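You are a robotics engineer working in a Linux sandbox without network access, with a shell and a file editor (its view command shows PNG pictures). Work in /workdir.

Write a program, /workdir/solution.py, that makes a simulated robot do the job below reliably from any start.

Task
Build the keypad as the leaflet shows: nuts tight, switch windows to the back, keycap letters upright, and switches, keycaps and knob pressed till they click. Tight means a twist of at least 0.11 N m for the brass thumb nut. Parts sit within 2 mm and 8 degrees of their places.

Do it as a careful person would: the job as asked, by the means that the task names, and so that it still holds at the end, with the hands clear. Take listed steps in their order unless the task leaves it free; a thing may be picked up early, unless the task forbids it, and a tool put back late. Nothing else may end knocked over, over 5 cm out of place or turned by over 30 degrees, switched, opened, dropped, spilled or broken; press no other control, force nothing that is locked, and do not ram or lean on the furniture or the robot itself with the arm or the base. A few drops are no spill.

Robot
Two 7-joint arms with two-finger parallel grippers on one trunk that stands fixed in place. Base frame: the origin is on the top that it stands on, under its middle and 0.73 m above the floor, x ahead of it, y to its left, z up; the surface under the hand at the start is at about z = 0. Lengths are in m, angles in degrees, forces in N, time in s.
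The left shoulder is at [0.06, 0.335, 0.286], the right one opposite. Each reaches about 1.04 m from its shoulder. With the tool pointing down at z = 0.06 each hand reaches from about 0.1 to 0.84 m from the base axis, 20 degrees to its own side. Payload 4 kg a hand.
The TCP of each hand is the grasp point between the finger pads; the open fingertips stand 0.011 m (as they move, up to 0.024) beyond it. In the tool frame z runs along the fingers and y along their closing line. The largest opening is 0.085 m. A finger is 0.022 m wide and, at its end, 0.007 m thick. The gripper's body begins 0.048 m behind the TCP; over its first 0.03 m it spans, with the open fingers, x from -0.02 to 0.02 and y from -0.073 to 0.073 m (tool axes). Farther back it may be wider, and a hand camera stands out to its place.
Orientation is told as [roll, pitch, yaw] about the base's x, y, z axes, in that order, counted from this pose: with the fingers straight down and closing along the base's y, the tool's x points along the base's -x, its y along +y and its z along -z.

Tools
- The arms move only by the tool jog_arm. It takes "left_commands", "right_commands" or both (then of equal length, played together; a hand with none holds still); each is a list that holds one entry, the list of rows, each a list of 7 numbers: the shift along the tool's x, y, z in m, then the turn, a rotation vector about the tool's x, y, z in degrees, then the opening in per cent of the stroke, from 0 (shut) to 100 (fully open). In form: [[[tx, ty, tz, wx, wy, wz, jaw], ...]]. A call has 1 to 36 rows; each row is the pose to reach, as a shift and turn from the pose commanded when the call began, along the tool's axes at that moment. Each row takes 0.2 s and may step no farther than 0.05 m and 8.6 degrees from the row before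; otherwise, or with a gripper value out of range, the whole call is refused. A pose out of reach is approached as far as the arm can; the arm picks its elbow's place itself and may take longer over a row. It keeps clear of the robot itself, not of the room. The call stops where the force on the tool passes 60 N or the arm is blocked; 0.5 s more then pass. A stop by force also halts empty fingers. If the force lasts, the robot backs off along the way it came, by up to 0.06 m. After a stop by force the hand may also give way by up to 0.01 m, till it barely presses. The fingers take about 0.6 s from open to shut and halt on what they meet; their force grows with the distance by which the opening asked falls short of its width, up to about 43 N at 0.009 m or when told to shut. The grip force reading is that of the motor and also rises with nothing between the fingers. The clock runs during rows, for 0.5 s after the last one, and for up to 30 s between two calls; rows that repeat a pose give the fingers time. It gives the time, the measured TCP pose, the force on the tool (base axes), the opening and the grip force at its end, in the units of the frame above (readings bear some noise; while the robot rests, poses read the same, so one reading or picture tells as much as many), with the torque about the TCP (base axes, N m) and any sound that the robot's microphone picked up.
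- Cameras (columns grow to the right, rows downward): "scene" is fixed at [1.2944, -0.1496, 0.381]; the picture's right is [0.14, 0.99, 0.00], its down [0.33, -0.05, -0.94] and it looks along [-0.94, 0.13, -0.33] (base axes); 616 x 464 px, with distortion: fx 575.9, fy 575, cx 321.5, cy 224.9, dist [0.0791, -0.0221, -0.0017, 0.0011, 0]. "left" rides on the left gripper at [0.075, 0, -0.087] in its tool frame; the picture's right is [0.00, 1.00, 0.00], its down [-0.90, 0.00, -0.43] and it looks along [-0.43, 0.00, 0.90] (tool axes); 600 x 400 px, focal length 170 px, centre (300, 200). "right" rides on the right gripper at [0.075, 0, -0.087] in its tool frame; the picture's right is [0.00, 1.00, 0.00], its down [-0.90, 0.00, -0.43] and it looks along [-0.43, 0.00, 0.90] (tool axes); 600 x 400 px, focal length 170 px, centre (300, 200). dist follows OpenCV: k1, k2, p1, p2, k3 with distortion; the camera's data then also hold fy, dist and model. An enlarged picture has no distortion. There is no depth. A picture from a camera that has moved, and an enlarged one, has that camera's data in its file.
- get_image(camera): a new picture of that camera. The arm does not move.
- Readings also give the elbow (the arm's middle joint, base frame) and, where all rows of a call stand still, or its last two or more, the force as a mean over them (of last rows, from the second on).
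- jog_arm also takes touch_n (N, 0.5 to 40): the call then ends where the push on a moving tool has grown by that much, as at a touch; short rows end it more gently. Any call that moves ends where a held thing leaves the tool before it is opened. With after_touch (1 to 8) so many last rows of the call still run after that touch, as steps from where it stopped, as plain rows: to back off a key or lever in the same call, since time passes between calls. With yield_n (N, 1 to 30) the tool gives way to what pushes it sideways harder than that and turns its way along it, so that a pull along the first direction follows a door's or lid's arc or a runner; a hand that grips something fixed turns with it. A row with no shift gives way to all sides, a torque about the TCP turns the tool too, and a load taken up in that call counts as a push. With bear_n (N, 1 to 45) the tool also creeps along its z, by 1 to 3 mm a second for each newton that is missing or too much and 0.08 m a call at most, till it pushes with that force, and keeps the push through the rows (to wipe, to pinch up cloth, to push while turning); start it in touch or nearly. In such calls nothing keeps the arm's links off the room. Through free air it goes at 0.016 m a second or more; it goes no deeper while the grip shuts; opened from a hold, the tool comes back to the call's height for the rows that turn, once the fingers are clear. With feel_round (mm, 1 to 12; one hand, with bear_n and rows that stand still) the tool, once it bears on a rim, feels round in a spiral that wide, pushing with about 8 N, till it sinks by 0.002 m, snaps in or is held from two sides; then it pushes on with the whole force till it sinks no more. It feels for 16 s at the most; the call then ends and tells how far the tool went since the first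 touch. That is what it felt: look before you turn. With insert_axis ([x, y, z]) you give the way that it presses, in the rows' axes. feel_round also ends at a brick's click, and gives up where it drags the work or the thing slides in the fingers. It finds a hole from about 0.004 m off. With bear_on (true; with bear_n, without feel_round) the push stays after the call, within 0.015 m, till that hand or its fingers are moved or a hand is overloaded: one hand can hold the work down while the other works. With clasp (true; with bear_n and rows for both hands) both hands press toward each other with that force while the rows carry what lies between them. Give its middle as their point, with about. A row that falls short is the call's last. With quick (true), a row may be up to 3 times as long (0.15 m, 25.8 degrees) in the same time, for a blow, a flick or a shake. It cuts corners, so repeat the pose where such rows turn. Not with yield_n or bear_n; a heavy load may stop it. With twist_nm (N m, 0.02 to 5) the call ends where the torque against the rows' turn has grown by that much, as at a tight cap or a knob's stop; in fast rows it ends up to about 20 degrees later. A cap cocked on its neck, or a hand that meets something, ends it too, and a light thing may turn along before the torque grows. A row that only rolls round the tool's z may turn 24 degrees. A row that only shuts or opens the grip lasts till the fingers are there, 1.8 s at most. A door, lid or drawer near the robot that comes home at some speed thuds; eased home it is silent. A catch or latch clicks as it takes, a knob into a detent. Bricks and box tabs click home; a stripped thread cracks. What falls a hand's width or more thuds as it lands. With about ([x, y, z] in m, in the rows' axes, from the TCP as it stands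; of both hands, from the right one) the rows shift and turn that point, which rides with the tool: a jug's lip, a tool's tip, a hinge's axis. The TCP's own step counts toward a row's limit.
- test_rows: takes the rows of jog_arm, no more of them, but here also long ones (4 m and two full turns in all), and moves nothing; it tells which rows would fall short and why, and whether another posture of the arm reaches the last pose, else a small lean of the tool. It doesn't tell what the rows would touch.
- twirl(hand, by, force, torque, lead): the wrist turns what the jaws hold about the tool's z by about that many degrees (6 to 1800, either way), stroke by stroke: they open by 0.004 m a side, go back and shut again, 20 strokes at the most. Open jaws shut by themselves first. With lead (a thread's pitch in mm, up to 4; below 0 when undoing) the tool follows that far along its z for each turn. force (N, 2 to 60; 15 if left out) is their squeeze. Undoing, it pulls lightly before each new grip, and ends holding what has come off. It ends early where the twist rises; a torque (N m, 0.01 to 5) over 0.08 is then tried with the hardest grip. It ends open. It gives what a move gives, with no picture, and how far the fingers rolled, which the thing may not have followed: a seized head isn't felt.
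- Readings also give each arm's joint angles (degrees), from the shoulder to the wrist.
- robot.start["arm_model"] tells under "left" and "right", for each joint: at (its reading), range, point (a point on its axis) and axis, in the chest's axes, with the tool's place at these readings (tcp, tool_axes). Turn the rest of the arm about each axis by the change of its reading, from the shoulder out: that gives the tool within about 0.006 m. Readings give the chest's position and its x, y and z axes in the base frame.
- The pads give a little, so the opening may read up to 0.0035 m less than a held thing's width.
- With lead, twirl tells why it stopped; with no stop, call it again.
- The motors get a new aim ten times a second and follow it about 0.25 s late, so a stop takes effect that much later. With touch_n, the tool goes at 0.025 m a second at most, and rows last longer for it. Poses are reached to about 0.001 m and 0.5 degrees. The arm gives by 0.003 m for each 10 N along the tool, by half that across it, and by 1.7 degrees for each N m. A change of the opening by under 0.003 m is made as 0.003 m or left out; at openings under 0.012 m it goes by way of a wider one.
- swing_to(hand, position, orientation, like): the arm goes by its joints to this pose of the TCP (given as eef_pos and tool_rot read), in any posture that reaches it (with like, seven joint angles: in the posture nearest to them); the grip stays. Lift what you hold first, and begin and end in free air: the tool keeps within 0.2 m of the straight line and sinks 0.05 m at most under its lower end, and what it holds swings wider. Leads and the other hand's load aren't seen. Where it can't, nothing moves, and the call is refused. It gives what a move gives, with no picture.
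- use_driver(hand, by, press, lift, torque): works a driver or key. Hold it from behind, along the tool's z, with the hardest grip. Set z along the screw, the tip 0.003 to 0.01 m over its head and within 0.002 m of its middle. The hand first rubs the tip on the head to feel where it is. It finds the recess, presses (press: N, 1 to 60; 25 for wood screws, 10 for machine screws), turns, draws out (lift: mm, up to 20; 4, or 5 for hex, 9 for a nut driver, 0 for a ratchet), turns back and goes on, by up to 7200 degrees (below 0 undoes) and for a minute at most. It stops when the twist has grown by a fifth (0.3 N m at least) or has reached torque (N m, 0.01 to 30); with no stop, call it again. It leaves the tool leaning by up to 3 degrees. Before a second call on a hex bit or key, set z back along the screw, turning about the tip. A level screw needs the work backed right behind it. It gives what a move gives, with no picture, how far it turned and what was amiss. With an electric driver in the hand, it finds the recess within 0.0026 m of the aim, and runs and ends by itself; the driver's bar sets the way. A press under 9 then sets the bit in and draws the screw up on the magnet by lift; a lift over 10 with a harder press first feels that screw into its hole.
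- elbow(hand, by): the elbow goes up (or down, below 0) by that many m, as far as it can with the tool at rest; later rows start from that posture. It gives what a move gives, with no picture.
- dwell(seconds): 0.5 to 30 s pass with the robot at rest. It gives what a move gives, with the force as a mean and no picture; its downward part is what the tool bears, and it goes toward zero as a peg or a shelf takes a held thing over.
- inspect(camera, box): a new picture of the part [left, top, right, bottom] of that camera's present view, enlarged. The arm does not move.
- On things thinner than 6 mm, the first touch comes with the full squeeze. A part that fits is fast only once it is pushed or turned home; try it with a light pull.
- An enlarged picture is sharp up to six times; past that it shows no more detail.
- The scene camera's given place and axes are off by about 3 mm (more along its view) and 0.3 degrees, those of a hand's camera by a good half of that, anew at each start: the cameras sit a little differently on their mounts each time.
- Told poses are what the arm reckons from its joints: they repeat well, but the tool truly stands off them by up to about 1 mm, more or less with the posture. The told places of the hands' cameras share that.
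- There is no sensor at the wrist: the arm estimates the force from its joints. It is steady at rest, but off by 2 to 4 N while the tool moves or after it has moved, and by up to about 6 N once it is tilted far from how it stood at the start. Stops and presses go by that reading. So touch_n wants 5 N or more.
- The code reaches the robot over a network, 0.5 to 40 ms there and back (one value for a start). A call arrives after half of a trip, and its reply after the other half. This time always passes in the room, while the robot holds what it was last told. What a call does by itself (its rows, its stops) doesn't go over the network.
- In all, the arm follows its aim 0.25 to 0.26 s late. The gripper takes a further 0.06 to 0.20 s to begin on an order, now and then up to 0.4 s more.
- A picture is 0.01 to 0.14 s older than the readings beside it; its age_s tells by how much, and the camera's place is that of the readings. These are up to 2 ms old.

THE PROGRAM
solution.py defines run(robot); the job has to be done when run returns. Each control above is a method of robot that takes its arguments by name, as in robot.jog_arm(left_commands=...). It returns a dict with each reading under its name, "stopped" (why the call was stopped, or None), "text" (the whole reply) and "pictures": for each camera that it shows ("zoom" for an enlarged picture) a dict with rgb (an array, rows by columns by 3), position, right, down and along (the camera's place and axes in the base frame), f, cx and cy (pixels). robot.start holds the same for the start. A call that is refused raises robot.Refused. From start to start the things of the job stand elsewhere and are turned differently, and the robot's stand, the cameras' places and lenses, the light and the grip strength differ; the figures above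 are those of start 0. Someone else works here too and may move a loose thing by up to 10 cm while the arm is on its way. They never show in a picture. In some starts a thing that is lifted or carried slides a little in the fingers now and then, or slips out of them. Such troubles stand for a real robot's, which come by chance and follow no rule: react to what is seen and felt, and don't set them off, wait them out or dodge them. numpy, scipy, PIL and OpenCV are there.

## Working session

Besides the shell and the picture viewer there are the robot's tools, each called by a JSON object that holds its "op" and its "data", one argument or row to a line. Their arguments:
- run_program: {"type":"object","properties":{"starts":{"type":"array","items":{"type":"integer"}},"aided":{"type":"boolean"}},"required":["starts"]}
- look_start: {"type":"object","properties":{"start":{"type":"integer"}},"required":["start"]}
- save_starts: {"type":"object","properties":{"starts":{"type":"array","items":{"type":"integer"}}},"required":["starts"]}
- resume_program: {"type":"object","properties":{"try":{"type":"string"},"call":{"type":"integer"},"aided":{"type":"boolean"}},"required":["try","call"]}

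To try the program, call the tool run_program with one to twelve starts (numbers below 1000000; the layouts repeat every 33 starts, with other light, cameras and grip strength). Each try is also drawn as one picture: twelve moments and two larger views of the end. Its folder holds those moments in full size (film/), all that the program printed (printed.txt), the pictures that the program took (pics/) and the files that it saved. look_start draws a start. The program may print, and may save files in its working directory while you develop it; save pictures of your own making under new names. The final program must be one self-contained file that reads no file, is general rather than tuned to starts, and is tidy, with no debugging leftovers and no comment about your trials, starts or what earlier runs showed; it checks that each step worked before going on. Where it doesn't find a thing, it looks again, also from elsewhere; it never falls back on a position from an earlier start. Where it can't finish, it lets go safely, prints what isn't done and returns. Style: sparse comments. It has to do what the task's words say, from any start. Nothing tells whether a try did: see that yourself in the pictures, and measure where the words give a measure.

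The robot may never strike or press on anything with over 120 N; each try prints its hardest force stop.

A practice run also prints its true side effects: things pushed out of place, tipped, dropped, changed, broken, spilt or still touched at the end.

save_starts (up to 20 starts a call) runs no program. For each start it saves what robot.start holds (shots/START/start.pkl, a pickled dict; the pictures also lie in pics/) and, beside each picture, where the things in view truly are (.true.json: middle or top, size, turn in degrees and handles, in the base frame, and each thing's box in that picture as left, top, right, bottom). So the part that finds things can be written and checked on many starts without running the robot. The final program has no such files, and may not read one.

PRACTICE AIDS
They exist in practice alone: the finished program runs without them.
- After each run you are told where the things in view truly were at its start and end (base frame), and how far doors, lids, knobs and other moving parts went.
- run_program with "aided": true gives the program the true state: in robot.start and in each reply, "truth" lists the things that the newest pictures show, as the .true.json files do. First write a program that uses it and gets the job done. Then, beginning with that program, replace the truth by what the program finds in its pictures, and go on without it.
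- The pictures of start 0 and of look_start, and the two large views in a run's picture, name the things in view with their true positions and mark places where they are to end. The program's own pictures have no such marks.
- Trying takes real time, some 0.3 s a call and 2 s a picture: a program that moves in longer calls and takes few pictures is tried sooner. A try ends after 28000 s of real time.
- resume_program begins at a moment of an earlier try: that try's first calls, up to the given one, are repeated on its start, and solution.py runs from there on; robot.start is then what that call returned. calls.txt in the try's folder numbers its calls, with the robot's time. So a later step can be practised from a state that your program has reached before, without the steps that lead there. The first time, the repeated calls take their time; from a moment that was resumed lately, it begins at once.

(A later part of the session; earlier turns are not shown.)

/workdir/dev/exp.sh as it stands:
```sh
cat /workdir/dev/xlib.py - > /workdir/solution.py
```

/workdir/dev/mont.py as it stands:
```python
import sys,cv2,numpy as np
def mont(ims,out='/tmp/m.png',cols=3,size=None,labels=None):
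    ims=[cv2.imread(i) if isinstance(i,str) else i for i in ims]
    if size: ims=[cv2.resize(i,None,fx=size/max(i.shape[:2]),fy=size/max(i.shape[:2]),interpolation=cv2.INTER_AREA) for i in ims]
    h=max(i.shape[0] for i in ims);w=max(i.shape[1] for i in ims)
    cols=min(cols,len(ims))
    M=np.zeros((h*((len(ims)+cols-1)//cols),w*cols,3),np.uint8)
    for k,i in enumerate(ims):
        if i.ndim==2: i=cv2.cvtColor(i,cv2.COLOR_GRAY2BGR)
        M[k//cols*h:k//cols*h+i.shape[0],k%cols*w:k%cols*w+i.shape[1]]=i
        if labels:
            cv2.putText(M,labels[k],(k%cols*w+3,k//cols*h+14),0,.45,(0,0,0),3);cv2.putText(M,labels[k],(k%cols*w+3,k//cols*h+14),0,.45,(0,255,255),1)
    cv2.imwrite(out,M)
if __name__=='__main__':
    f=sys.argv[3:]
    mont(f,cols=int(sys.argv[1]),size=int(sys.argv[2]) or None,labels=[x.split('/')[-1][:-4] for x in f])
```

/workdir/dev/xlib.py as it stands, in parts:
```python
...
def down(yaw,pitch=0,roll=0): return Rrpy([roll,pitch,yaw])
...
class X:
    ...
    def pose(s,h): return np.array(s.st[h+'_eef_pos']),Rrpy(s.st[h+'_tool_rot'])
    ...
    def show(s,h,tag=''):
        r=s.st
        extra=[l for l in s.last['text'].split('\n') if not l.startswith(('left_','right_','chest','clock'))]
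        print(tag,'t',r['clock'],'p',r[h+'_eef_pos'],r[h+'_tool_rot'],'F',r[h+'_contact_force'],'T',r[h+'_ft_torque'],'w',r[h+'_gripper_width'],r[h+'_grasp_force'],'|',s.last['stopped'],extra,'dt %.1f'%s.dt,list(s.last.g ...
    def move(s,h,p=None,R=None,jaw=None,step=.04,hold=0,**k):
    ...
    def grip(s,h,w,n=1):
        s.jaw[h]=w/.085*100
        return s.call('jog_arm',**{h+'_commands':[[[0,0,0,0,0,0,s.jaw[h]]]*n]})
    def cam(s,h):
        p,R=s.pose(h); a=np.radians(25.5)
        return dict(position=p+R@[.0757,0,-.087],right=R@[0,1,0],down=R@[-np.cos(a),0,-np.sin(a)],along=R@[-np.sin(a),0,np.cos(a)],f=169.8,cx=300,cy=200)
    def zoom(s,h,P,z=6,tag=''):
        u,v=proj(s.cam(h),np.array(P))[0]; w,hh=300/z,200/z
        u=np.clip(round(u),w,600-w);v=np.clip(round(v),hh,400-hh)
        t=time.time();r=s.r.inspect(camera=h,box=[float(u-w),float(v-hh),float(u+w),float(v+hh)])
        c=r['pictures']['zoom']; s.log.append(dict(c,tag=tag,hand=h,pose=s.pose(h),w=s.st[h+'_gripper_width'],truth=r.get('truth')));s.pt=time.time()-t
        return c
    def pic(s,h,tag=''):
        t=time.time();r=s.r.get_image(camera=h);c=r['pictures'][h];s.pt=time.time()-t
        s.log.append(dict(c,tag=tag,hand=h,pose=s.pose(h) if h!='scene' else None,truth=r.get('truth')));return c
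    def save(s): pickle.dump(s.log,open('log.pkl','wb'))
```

```bash
cd /workdir && d=$(ls -d runs/* | tail -1); cp $d/log.pkl dev/geo2.pkl; python3 - <<E
import sys;sys.path.insert(0,'dev')
from mont import *
import pickle
L=pickle.load(open('$d/log.pkl','rb'))
print([(i,c['tag'][-5:]) for i,c in enumerate(L)])
mont([cv2.resize(c['rgb'][100:300,200:400,::-1],None,fx=2,fy=2,interpolation=cv2.INTER_CUBIC) for c in L[1:11]],cols=5,labels=[str(i) for i in range(1,27)])
I=[12,13,21,23,24,42,44,62,63]
mont([L[i]['rgb'][...,::-1] for i in I],out='/tmp/n.png',cols=3,labels=list(map(str,I)))
E
```

```text
[(0, 'full'), (1, 'witch'), (2, 'witch'), (3, 'witch'), (4, 'witch'), (5, 'witch'), (6, 'witch'), (7, 'witch'), (8, 'witch'), (9, 'witch'), (10, 'witch'), (11, 'full'), (12, ' base'), (13, ' base'), (14, ' base'), (15, ' base'), (16, ' base'), (17, ' base'), (18, ' base'), (19, ' base'), (20, 'full'), (21, ' base'), (22, ' base'), (23, ' base'), (24, ' base'), (25, ' base'), (26, ' base'), (27, 'full'), (28, ' base'), (29, ' base'), (30, ' base'), (31, ' base'), (32, 'full'), (33, 'plate'), (34, 'plate'), (35, 'plate'), (36, 'plate'), (37, 'full'), (38, 'plate'), (39, 'plate'), (40, 'full'), (41, 'plate'), (42, 'plate'), (43, 'full'), (44, 'plate'), (45, 'plate'), (46, 'full'), (47, 'plate'), (48, 'plate'), (49, 'plate'), (50, 'plate'), (51, 'full'), (52, 'board'), (53, 'board'), (54, 'board'), (55, 'board'), (56, 'full'), (57, 'board'), (58, 'board'), (59, 'full'), (60, 'board'), (61, 'board'), (62, 'full'), (63, 'board'), (64, 'board'), (65, 'hand'), (66, 'hand'), (67, 'hand'), (68, 'hand'), (69, 'hand'), (70, 'hand')]
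```

View /tmp/m.png

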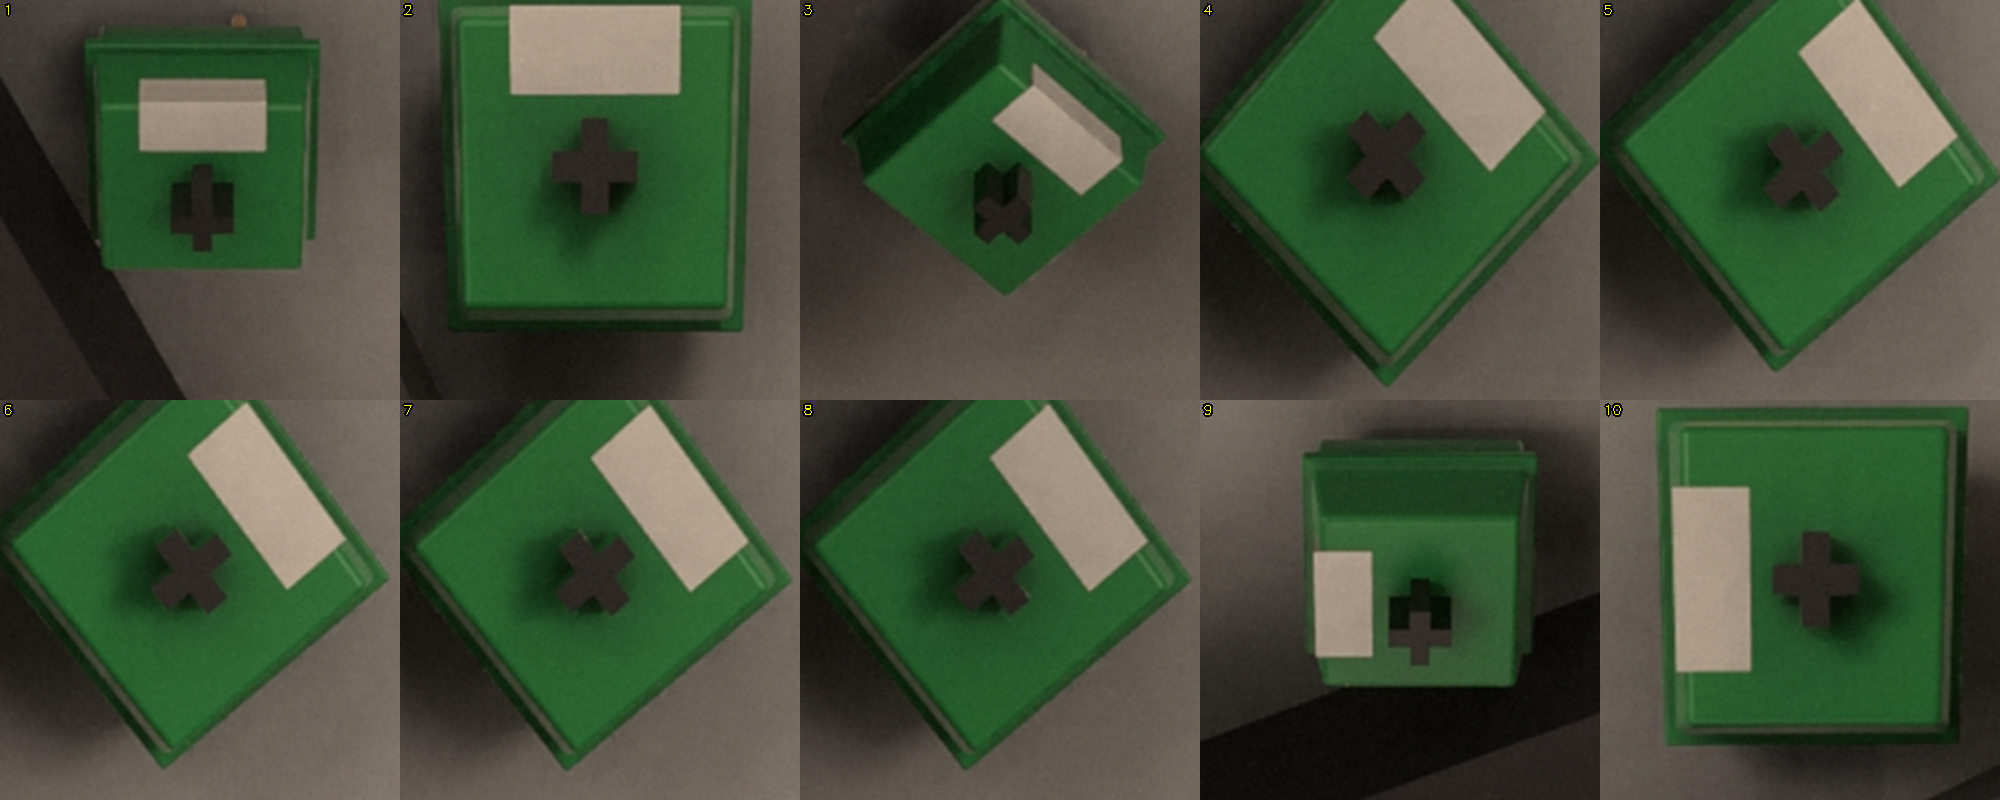

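View /tmp/n.png

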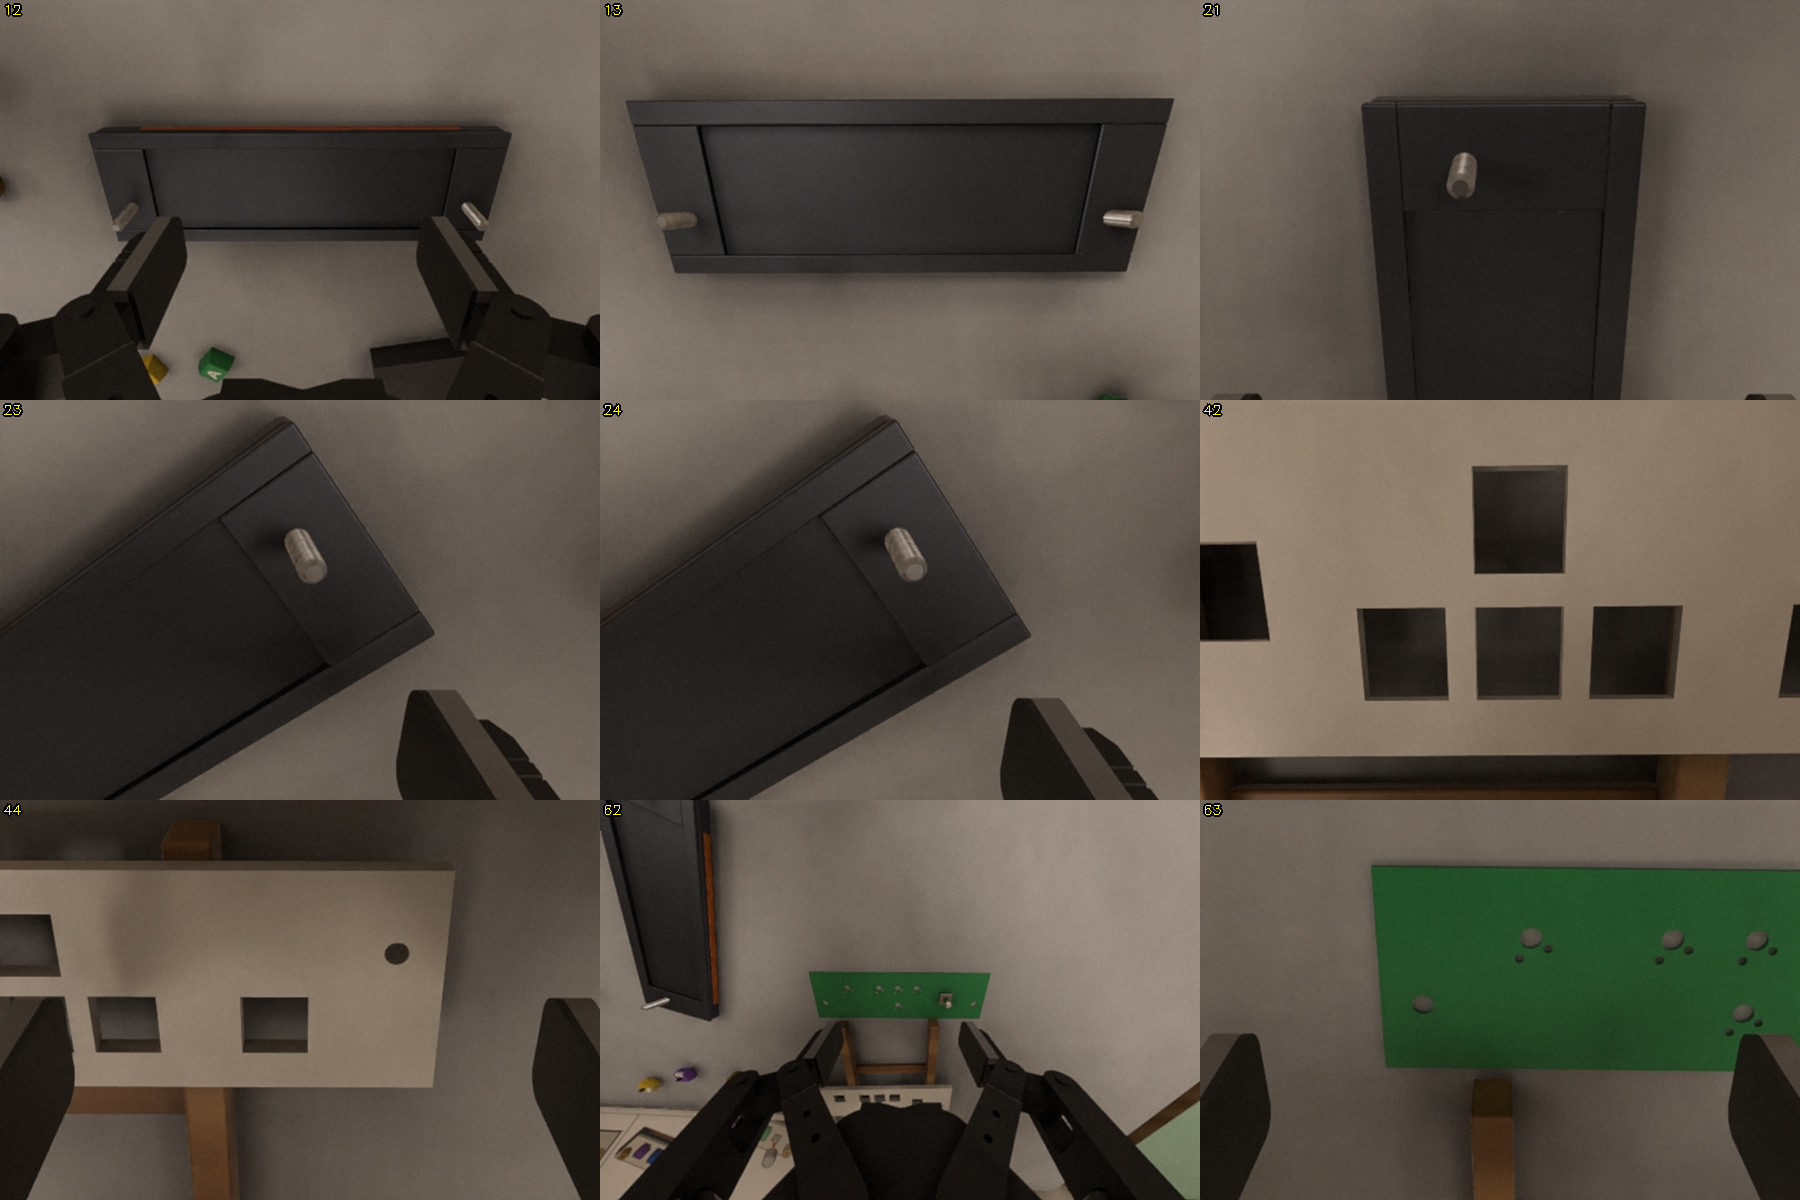

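```bash
cd /workdir && python3 - <<E
import sys;sys.path.insert(0,'dev')
from mont import *
import pickle
L=pickle.load(open('dev/geo2.pkl','rb'))
I=[65,67,69,66,68,57]
for i in I[:3]: print(L[i]['other'])
mont([L[i]['rgb'][...,::-1] for i in I],out='/tmp/n.png',cols=3,labels=list(map(str,I)))
for i in range(0,33,4):
    s=pickle.load(open(f'shots/{i}/start.pkl','rb'));m=s['arm_model']['left']
    print(i,s['chest position'],s['chest axes'][0],m['point'][0],s['arm_model']['right']['point'][0],s['pictures']['left']['f'],s['pictures']['right']['f'],s['pictures']['left']['cx'],s['left_eef_pos'],s['right_eef_pos'],s['left_tool_rot'],s['left_gripper_width'])
E
```

```text
(array([0.3501, 0.0999, 0.1007]), array([[ 0.99999391,  0.00349065,  0.        ],
       [ 0.00349065, -0.99999391,  0.        ],
       [ 0.        ,  0.        , -1.        ]]))
(array([0.3496, 0.0996, 0.0992]), array([[-0.00698116, -0.99996941, -0.00352712],
       [-0.99996192,  0.00699949, -0.00521144],
       [ 0.00523596,  0.0034906 , -0.9999802 ]]))
(array([0.3499, 0.0996, 0.1002]), array([[-9.99998477e-01,  3.04617110e-06,  1.74532571e-03],
       [ 2.11758237e-22,  9.99998477e-01, -1.74532837e-03],
       [-1.74532837e-03, -1.74532571e-03, -9.99996954e-01]]))
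0 [-0.0, 0.0001, 0.2858] [1.0, -0.0004, 0.0] [0.06, 0.33, -0.1283] [0.06, -0.33, -0.1283] 169.8 169.8 300.0 [0.4394, 0.1367, 0.2675] [0.4625, -0.2857, 0.341] [0.0, 0.0, 0.2] 0.0853
4 [0.0001, -0.0, 0.2855] [1.0, 0.0004, 0.0] [0.06, 0.33, -0.1283] [0.06, -0.33, -0.1283] 169.8 169.8 300.0 [0.5411, 0.0426, 0.3013] [0.3959, -0.4617, 0.2952] [-0.1, 0.0, -0.1] 0.0853
8 [-0.0, 0.0, 0.2858] [1.0, 0.0, 0.0] [0.06, 0.33, -0.1283] [0.06, -0.33, -0.1283] 169.8 169.8 300.0 [0.3912, 0.2414, 0.2914] [0.4485, -0.1031, 0.2884] [0.0, 0.0, 0.0] 0.0851
12 [-0.0, -0.0001, 0.2859] [1.0, 0.0, 0.0] [0.06, 0.33, -0.1283] [0.06, -0.33, -0.1283] 169.8 169.8 300.0 [0.456, 0.481, 0.2434] [0.4555, -0.0627, 0.2887] [0.1, 0.0, -0.1] 0.0853
16 [-0.0001, 0.0001, 0.2857] [1.0, 0.0, 0.0] [0.06, 0.33, -0.1283] [0.06, -0.33, -0.1283] 169.8 169.8 300.0 [0.488, 0.24, 0.2635] [0.4192, -0.1881, 0.2693] [0.0, -0.2, 0.0] 0.0853
20 [0.0001, -0.0, 0.2857] [1.0, 0.0, 0.0] [0.06, 0.33, -0.1283] [0.06, -0.33, -0.1283] 169.8 169.8 300.0 [0.4935, 0.2272, 0.29] [0.4243, -0.1769, 0.3437] [0.0, 0.0, -0.1] 0.0852
24 [0.0001, 0.0, 0.2859] [1.0, 0.0004, 0.0] [0.06, 0.33, -0.1283] [0.06, -0.33, -0.1283] 169.8 169.8 300.0 [0.4519, 0.085, 0.2948] [0.4154, -0.3505, 0.3022] [0.0, 0.0, 0.0] 0.0851
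28 [0.0002, 0.0, 0.2858] [1.0, 0.0, 0.0] [0.06, 0.33, -0.1283] [0.06, -0.33, -0.1283] 169.8 169.8 300.0 [0.5585, 0.4552, 0.249] [0.4403, -0.1329, 0.2703] [0.0, 0.0, 0.0] 0.0851
32 [-0.0001, -0.0, 0.286] [1.0, 0.0004, 0.0] [0.06, 0.33, -0.1283] [0.06, -0.33, -0.1283] 169.8 169.8 300.0 [0.4502, 0.0924, 0.3035] [0.4705, -0.2726, 0.3425] [0.0, 0.0, 0.0] 0.0852
```

View /tmp/n.png

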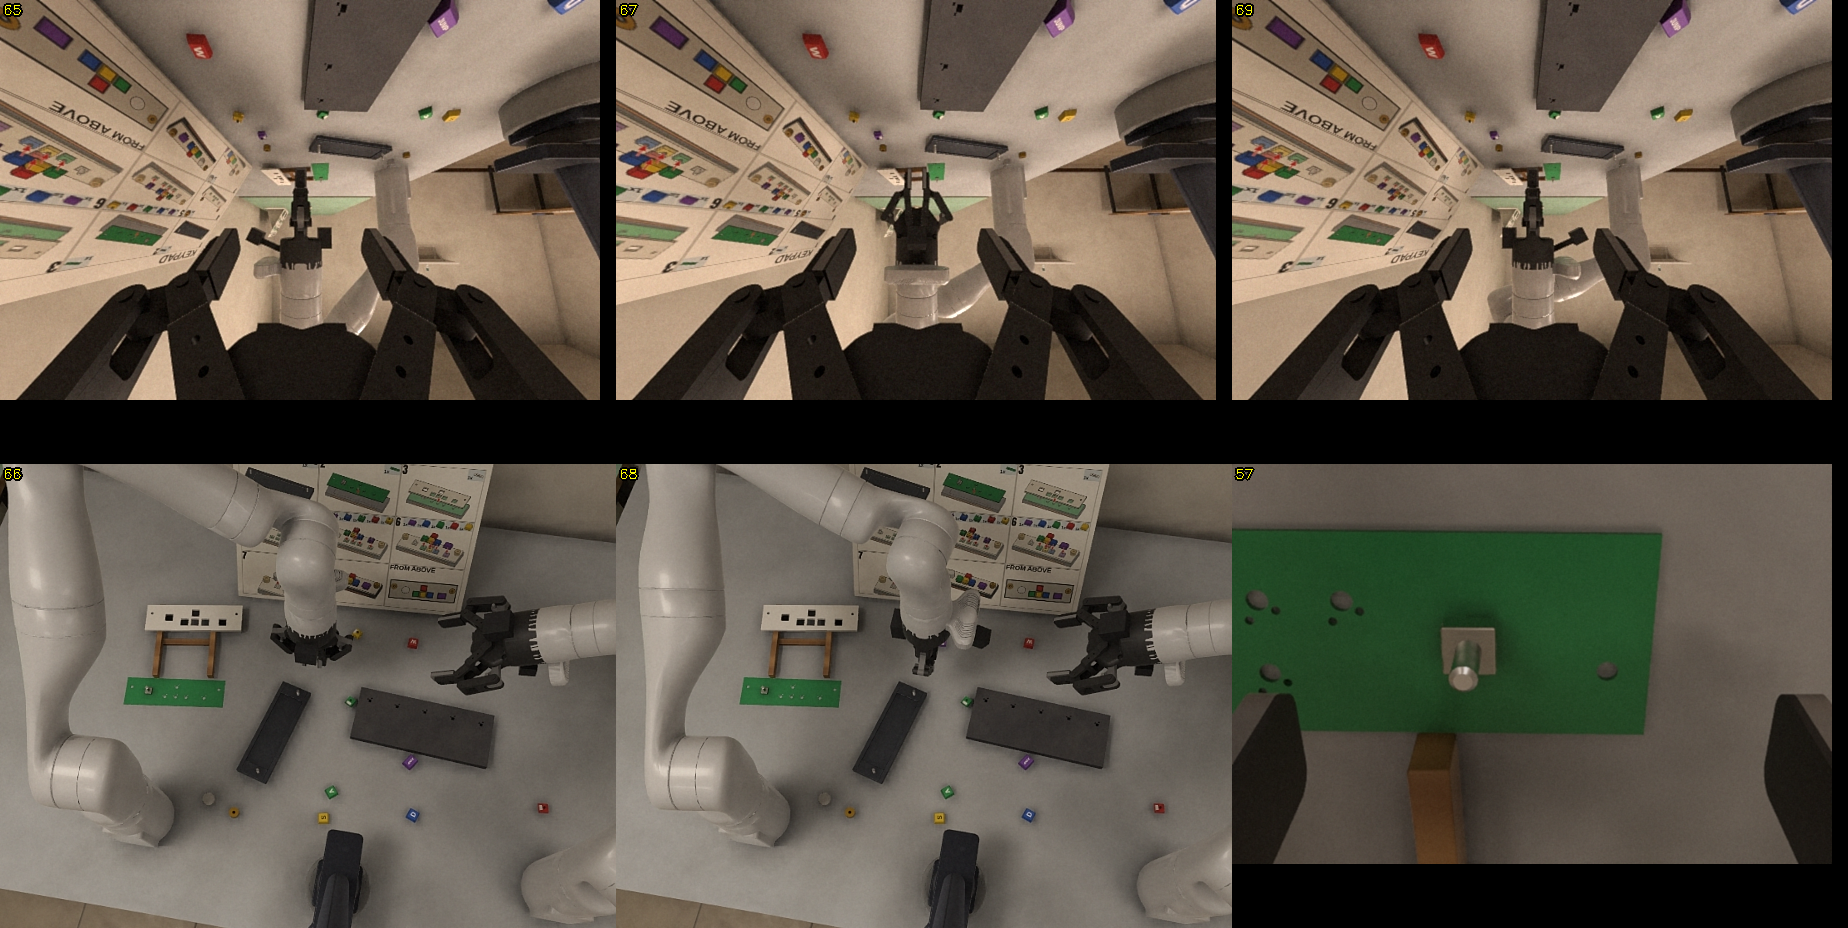

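```bash
cd /workdir && bash dev/exp.sh <<'E'
def run(robot):
    x=X(robot);h='left'
    T={t['name']:t for t in robot.start['truth']}
    for y in (0,-90,-180): x.move('right',[.35,-.3,.25],down(y))
    x.move('right',[.35,-.3,.25],down(90));x.show('right');print(x.st['right_joint angles'])
    x.move('right',[.35,-.06,.16],down(90,-70),hold=2);x.show('right');print(x.st['right_joint angles'])
    c=x.cam('right');print(c)
    def other(P,z,tag):
        x.zoom('right',P,z,tag);x.log[-1]['other']=x.pose(h);x.log[-1]['ow']=x.st['left_gripper_width']
    zc=c['position'][2]
    for y in (180,90):
        x.move(h,[.35,.3,zc-.08],down(y),hold=2);x.show(h)
        for w in (.085,.02):
            x.grip(h,w);other([.35,.3,zc],3,'hand')
    x.move(h,[.35,.1,zc+.02],down(90),hold=2);x.show(h)
    for w in (.085,.07,.055,.04,.03,.016,0):
        x.grip(h,w);other([.35,.1,zc+.02],5,'fingers')
    for name,zg in (('purple key switch',.0325),('red keycap',.028),('brass thumb nut',.028),('volume knob',.030)):
        t=T[name];c=np.array(t['centre']);y0=t['yaw']%90+90
        if 'knob' in name: break
        x.move(h,[c[0],c[1],.08],down(y0),jaw=40);x.show(h)
        x.move(h,[c[0],c[1],zg],down(y0),step=.01,hold=1);x.show(h)
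        x.zoom(h,c,6,'pre')
        x.grip(h,0,2);x.show(h,'grip')
        x.zoom(h,c,6,'grip')
        x.move(h,[c[0],c[1],.1]);x.show(h)
        x.move(h,[.35,.06,zc+.025],down(180),hold=2);x.show(h)
        other([.35,.06,zc],6,name)
        p,R=x.pose(h);x.zoom(h,p+R[:,2]*.022,6,'held')
        x.move(h,[.35,.06,zc+.025],down(90),hold=2);x.show(h)
        other([.35,.06,zc],6,name)
        x.move(h,[.35,.02,zc+.06],down(180,0,60),hold=2);x.show(h)
        p,R=x.pose(h);other(p+R[:,2]*.025,6,name)
        x.move(h,[c[0],c[1],.08],down(y0));x.show(h)
        x.move(h,[c[0],c[1],zg],down(y0),step=.005,hold=1);x.show(h)
        x.grip(h,.03);x.zoom(h,c,6,'put')
        x.move(h,[c[0],c[1],.08],down(y0))
    x.move(h,[.4,.3,.3],down(90))
    x.move('right',[.35,-.2,.25],down(90));x.move('right',[.35,-.2,.25],down(180))
    x.move('right',[.3,0,.1],down(180),hold=2);x.show('right');x.pic('right','post')
    x.move('right',[.3,-.1,.1],down(90),hold=2);x.show('right');x.pic('right','post')
    x.move('right',[.3,-.05,.1],down(-90),hold=2);x.show('right');x.pic('right','post')
    x.move('right',[.15,.15,.1],down(-90),hold=2);x.show('right');x.pic('right','post');print(x.st['right_joint angles'])
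    x.save()
E
```

```text
(no output)
```

{"op": "run_program", "data": {
  "starts": [6],
  "aided": true
}}

```text
start 6: the program crashed; ended at 39 s after 45 calls; force stops 0; side effects: none; picture: runs/006_start6/film.png
truly, at the start (base frame, m): keypad base middle [0.24, 0.149, 0.016], turned 165.0 degrees; keypad circuit board middle [0.284, 0.342, 0.01], turned -82.0 degrees; switch plate middle [0.428, 0.339, 0.019], turned -81.0 degrees; brass thumb nut middle [0.089, 0.187, 0.006], turned 84.0 degrees; brass thumb nut middle [0.428, 0.148, 0.006], turned -151.0 degrees; yellow key switch middle [0.452, 0.036, 0.009], turned -29.0 degrees; red key switch middle [0.184, -0.312, 0.009], turned 8.0 degrees; green key switch middle [0.316, 0.028, 0.009], turned 62.0 degrees; blue key switch middle [0.442, -0.219, 0.009], turned -8.0 degrees; purple key switch middle [0.425, 0.09, 0.009], turned 95.0 degrees; yellow keycap middle [0.106, 0.04, 0.005], turned -169.0 degrees; red keycap middle [0.453, -0.068, 0.005], turned 86.0 degrees; green keycap middle [0.151, 0.034, 0.005], turned 40.0 degrees; blue keycap middle [0.137, -0.105, 0.005], turned -20.0 degrees; purple keycap middle [0.226, -0.09, 0.005], turned 145.0 degrees; volume knob middle [0.103, 0.233, 0.008], turned 82.0 degrees
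truly, at the end (base frame, m): keypad base middle [0.24, 0.149, 0.016], turned 165.0 degrees; keypad circuit board middle [0.284, 0.342, 0.01], turned -82.0 degrees; switch plate middle [0.428, 0.339, 0.019], turned -81.0 degrees; brass thumb nut middle [0.089, 0.187, 0.006], turned 84.0 degrees; brass thumb nut middle [0.428, 0.148, 0.006], turned -151.0 degrees; yellow key switch middle [0.452, 0.036, 0.009], turned -29.0 degrees; red key switch middle [0.184, -0.312, 0.009], turned 8.0 degrees; green key switch middle [0.316, 0.028, 0.009], turned 62.0 degrees; blue key switch middle [0.442, -0.219, 0.009], turned -8.0 degrees; purple key switch middle [0.425, 0.09, 0.009], turned 95.0 degrees; yellow keycap middle [0.106, 0.04, 0.005], turned -169.0 degrees; red keycap middle [0.453, -0.068, 0.005], turned 86.0 degrees; green keycap middle [0.151, 0.034, 0.005], turned 40.0 degrees; blue keycap middle [0.137, -0.105, 0.005], turned -20.0 degrees; purple keycap middle [0.226, -0.09, 0.005], turned 145.0 degrees; volume knob middle [0.103, 0.233, 0.008], turned 82.0 degrees
ulder); short by 0.034 m and 0.0 degrees)', "left joints allow a turn about the tool's z of: [360.0, 0.0]"] dt 0.4 []
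 t 36.8 p [0.3684, 0.3344, 0.1208] [-0.5, 0.3, 88.3] F [0.7, -1.0, 0.4] T [0.17, 0.18, -0.03] w 0.0 25.1 | None ['left hand out of reach, approached as far as the arm can: row 1 (row 1: joint 6, 7 at its end (1 is at the shoulder); short by 0.022 m and 7.0 degrees)', "left joints allow a turn about the tool's z of: [360.0, 0.0]"] dt 0.4 []
 t 37.5 p [0.3672, 0.3308, 0.1207] [-0.9, 0.6, 88.2] F [0.2, -0.8, 0.3] T [0.14, 0.16, -0.04] w 0.0 25.4 | None ['left hand out of reach, approached as far as the arm can: row 1 (row 1: joint 6, 7 at its end (1 is at the shoulder); short by 0.037 m and 0.0 degrees)', "left joints allow a turn about the tool's z of: [360.0, 0.0]"] dt 0.4 []
 t 38.3 p [0.366, 0.3306, 0.121] [-0.9, 0.6, 88.2] F [0.3, -0.8, 0.1] T [0.26, 0.07, -0.09] w 0.0 24.8 | None ['left hand out of reach, approached as far as the arm can: row 1 (row 1: joint 6, 7 at its end (1 is at the shoulder); short by 0.022 m and 7.0 degrees)', "left joints allow a turn about the tool's z of: [360.0, 0.0]"] dt 0.4 []
 t 39.0 p [0.3663, 0.3297, 0.121] [-0.8, 0.6, 88.2] F [0.5, -0.7, 0.2] T [0.13, 0.17, -0.08] w 0.0 25.5 | None ['left hand out of reach, approached as far as the arm can: row 1 (row 1: joint 6, 7 at its end (1 is at the shoulder); short by 0.035 m and 1.0 degrees)', "left joints allow a turn about the tool's z of: [360.0, 0.0]"] dt 0.4 []
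Traceback (most recent call last):
  File "solution.py", line 79, in run
    x.move(h,[c[0],c[1],zg],down(y0),step=.005,hold=1);x.show(h)
    ~~~~~~^^^^^^^^^^^^^^^^^^^^^^^^^^^^^^^^^^^^^^^^^^^^
  File "solution.py", line 28, in move
    return s.call('jog_arm',**{h+'_commands':[[list(map(float,r)) for r in rows]]},**k)
           ~~~~~~^^^^^^^^^^^^^^^^^^^^^^^^^^^^^^^^^^^^^^^^^^^^^^^^^^^^^^^^^^^^^^^^^^^^^^
  File "solution.py", line 14, in call
    t=time.time(); r=getattr(s.r,name)(**k); s.dt=time.time()-t
                     ~~~~~~~~~~~~~~~~~^^^^^
Refused: the rows must be a list of 1 to 36 entries
```

```bash
cd /workdir && d=$(ls -d runs/* | tail -1); cp $d/log.pkl dev/geo3.pkl; sed 's/\["[lr].*z of: //' $d/printed.txt | cut -c1-330 | head -26; python3 - <<E
import sys;sys.path.insert(0,'dev')
from mont import *
import pickle
L=pickle.load(open('$d/log.pkl','rb'))
print([(i,c['tag'][-5:]) for i,c in enumerate(L)])
I=[1,2,3,4,9,10]+list(range(len(L)-3,len(L)))
mont([L[i]['rgb'][...,::-1] for i in I],out='/tmp/n.png',cols=3,labels=list(map(str,I)))
I=range(11,32)
mont([L[i]['rgb'][70:330,170:430,::-1] for i in I],cols=7,labels=list(map(str,I)))
E
```

```text
 t 12.3 p [0.3496, -0.3, 0.2503] [-0.2, -0.5, 90.0] F [0.1, -0.4, 1.2] T [0.14, -0.06, 0.12] w 0.0853 0.1 | None [80.0, -270.0]"] dt 1.4 []
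[-0.9, 1.8, -6.3, 116.0, -0.3, 61.9, -95.2]
 t 15.1 p [0.3489, -0.0605, 0.1582] [-0.2, -69.8, 90.2] F [0.3, -0.3, 2.0] T [-0.39, -0.13, -0.02] w 0.0853 0.0 | None [170.0, -340.0]"] dt 1.6 []
[-35.8, 57.7, -44.4, 135.3, -81.8, 33.4, -1.9]
{'position': array([ 0.34897256, -0.16828787,  0.11719684]), 'right': array([-9.99999251e-01, -2.14698109e-04, -1.20531565e-03]), 'down': array([-0.00118033, -0.09237281,  0.99572379]), 'along': array([-3.25118407e-04,  9.95724469e-01,  9.23724862e-02]), 'f': 169.8, 'cx': 300, 'cy': 200}
 t 18.3 p [0.388, 0.3647, 0.1725] [-0.2, 0.1, 87.7] F [0.3, -0.3, 0.5] T [0.1, 0.06, 0.0] w 0.0853 0.0 | None ['left hand out of reach, approached as far as the arm can: row 12 (row 12: joint 6, 7 at its end (1 is at the shoulder); short by 0.01 m and 6.0 degrees)', "left joints allow a turn about the tool's z of: [360.0, 0.0]"]
 t 21.5 p [0.3723, 0.3418, 0.1209] [-0.1, 0.2, 88.2] F [0.5, -0.3, -0.1] T [0.08, 0.09, -0.07] w 0.0199 0.0 | None ['left hand out of reach, approached as far as the arm can: row 2 (row 2: joint 6, 7 at its end (1 is at the shoulder); short by 0.02 m and 1.0 degrees)', "left joints allow a turn about the tool's z of: [360.0, 0.0
 t 24.9 p [0.3707, 0.3389, 0.1216] [-0.1, 0.2, 88.7] F [-1.0, -1.2, 0.2] T [0.13, -0.06, -0.02] w 0.0204 0.1 | None ['left hand out of reach, approached as far as the arm can: row 1 (row 1: joint 6, 7 at its end (1 is at the shoulder); short by 0.031 m and 0.0 degrees)', "left joints allow a turn about the tool's z of: [360.0, 0
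 t 33.3 p [0.3707, 0.3382, 0.1217] [-0.4, 0.0, 88.3] F [-0.5, -0.5, 0.7] T [0.03, 0.06, -0.02] w 0.034 0.0 | None ['left hand out of reach, approached as far as the arm can: row 1 (row 1: joint 6, 7 at its end (1 is at the shoulder); short by 0.036 m and 1.0 degrees)', "left joints allow a turn about the tool's z of: [360.0, 0.0
 t 34.0 p [0.3701, 0.3366, 0.1206] [-0.4, 0.0, 88.3] F [-0.3, -0.5, 0.8] T [0.06, 0.02, -0.03] w 0.034 0.2 | None ['left hand out of reach, approached as far as the arm can: row 1 (row 1: joint 6, 7 at its end (1 is at the shoulder); short by 0.008 m and 0.0 degrees)', "left joints allow a turn about the tool's z of: [360.0, 0.0
grip t 35.3 p [0.37, 0.3366, 0.1211] [-0.5, 0.3, 88.3] F [-0.3, -0.8, 1.2] T [0.16, -0.01, -0.09] w 0.0 24.3 | None [360.0, 0.0]"] dt 0.5 []
 t 36.1 p [0.3695, 0.3345, 0.1207] [-0.5, 0.3, 88.3] F [0.5, -0.7, 0.5] T [0.09, 0.16, -0.05] w 0.0 24.9 | None ['left hand out of reach, approached as far as the arm can: row 1 (row 1: joint 6, 7 at its end (1 is at the shoulder); short by 0.034 m and 0.0 degrees)', "left joints allow a turn about the tool's z of: [360.0, 0.0]"
 t 36.8 p [0.3684, 0.3344, 0.1208] [-0.5, 0.3, 88.3] F [0.7, -1.0, 0.4] T [0.17, 0.18, -0.03] w 0.0 25.1 | None ['left hand out of reach, approached as far as the arm can: row 1 (row 1: joint 6, 7 at its end (1 is at the shoulder); short by 0.022 m and 7.0 degrees)', "left joints allow a turn about the tool's z of: [360.0, 0.0]"
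 t 37.5 p [0.3672, 0.3308, 0.1207] [-0.9, 0.6, 88.2] F [0.2, -0.8, 0.3] T [0.14, 0.16, -0.04] w 0.0 25.4 | None ['left hand out of reach, approached as far as the arm can: row 1 (row 1: joint 6, 7 at its end (1 is at the shoulder); short by 0.037 m and 0.0 degrees)', "left joints allow a turn about the tool's z of: [360.0, 0.0]"
 t 38.3 p [0.366, 0.3306, 0.121] [-0.9, 0.6, 88.2] F [0.3, -0.8, 0.1] T [0.26, 0.07, -0.09] w 0.0 24.8 | None ['left hand out of reach, approached as far as the arm can: row 1 (row 1: joint 6, 7 at its end (1 is at the shoulder); short by 0.022 m and 7.0 degrees)', "left joints allow a turn about the tool's z of: [360.0, 0.0]"] 
 t 39.0 p [0.3663, 0.3297, 0.121] [-0.8, 0.6, 88.2] F [0.5, -0.7, 0.2] T [0.13, 0.17, -0.08] w 0.0 25.5 | None ['left hand out of reach, approached as far as the arm can: row 1 (row 1: joint 6, 7 at its end (1 is at the shoulder); short by 0.035 m and 1.0 degrees)', "left joints allow a turn about the tool's z of: [360.0, 0.0]"]
Traceback (most recent call last):
  File "solution.py", line 79, in run
    x.move(h,[c[0],c[1],zg],down(y0),step=.005,hold=1);x.show(h)
    ~~~~~~^^^^^^^^^^^^^^^^^^^^^^^^^^^^^^^^^^^^^^^^^^^^
  File "solution.py", line 28, in move
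    return s.call('jog_arm',**{h+'_commands':[[list(map(float,r)) for r in rows]]},**k)cp: cannot stat 'runs/006_start6/log.pkl': No such file or directory
Traceback (most recent call last):
  File "<stdin>", line 4, in <module>
FileNotFoundError: [Errno 2] No such file or directory: 'runs/006_start6/log.pkl'
```

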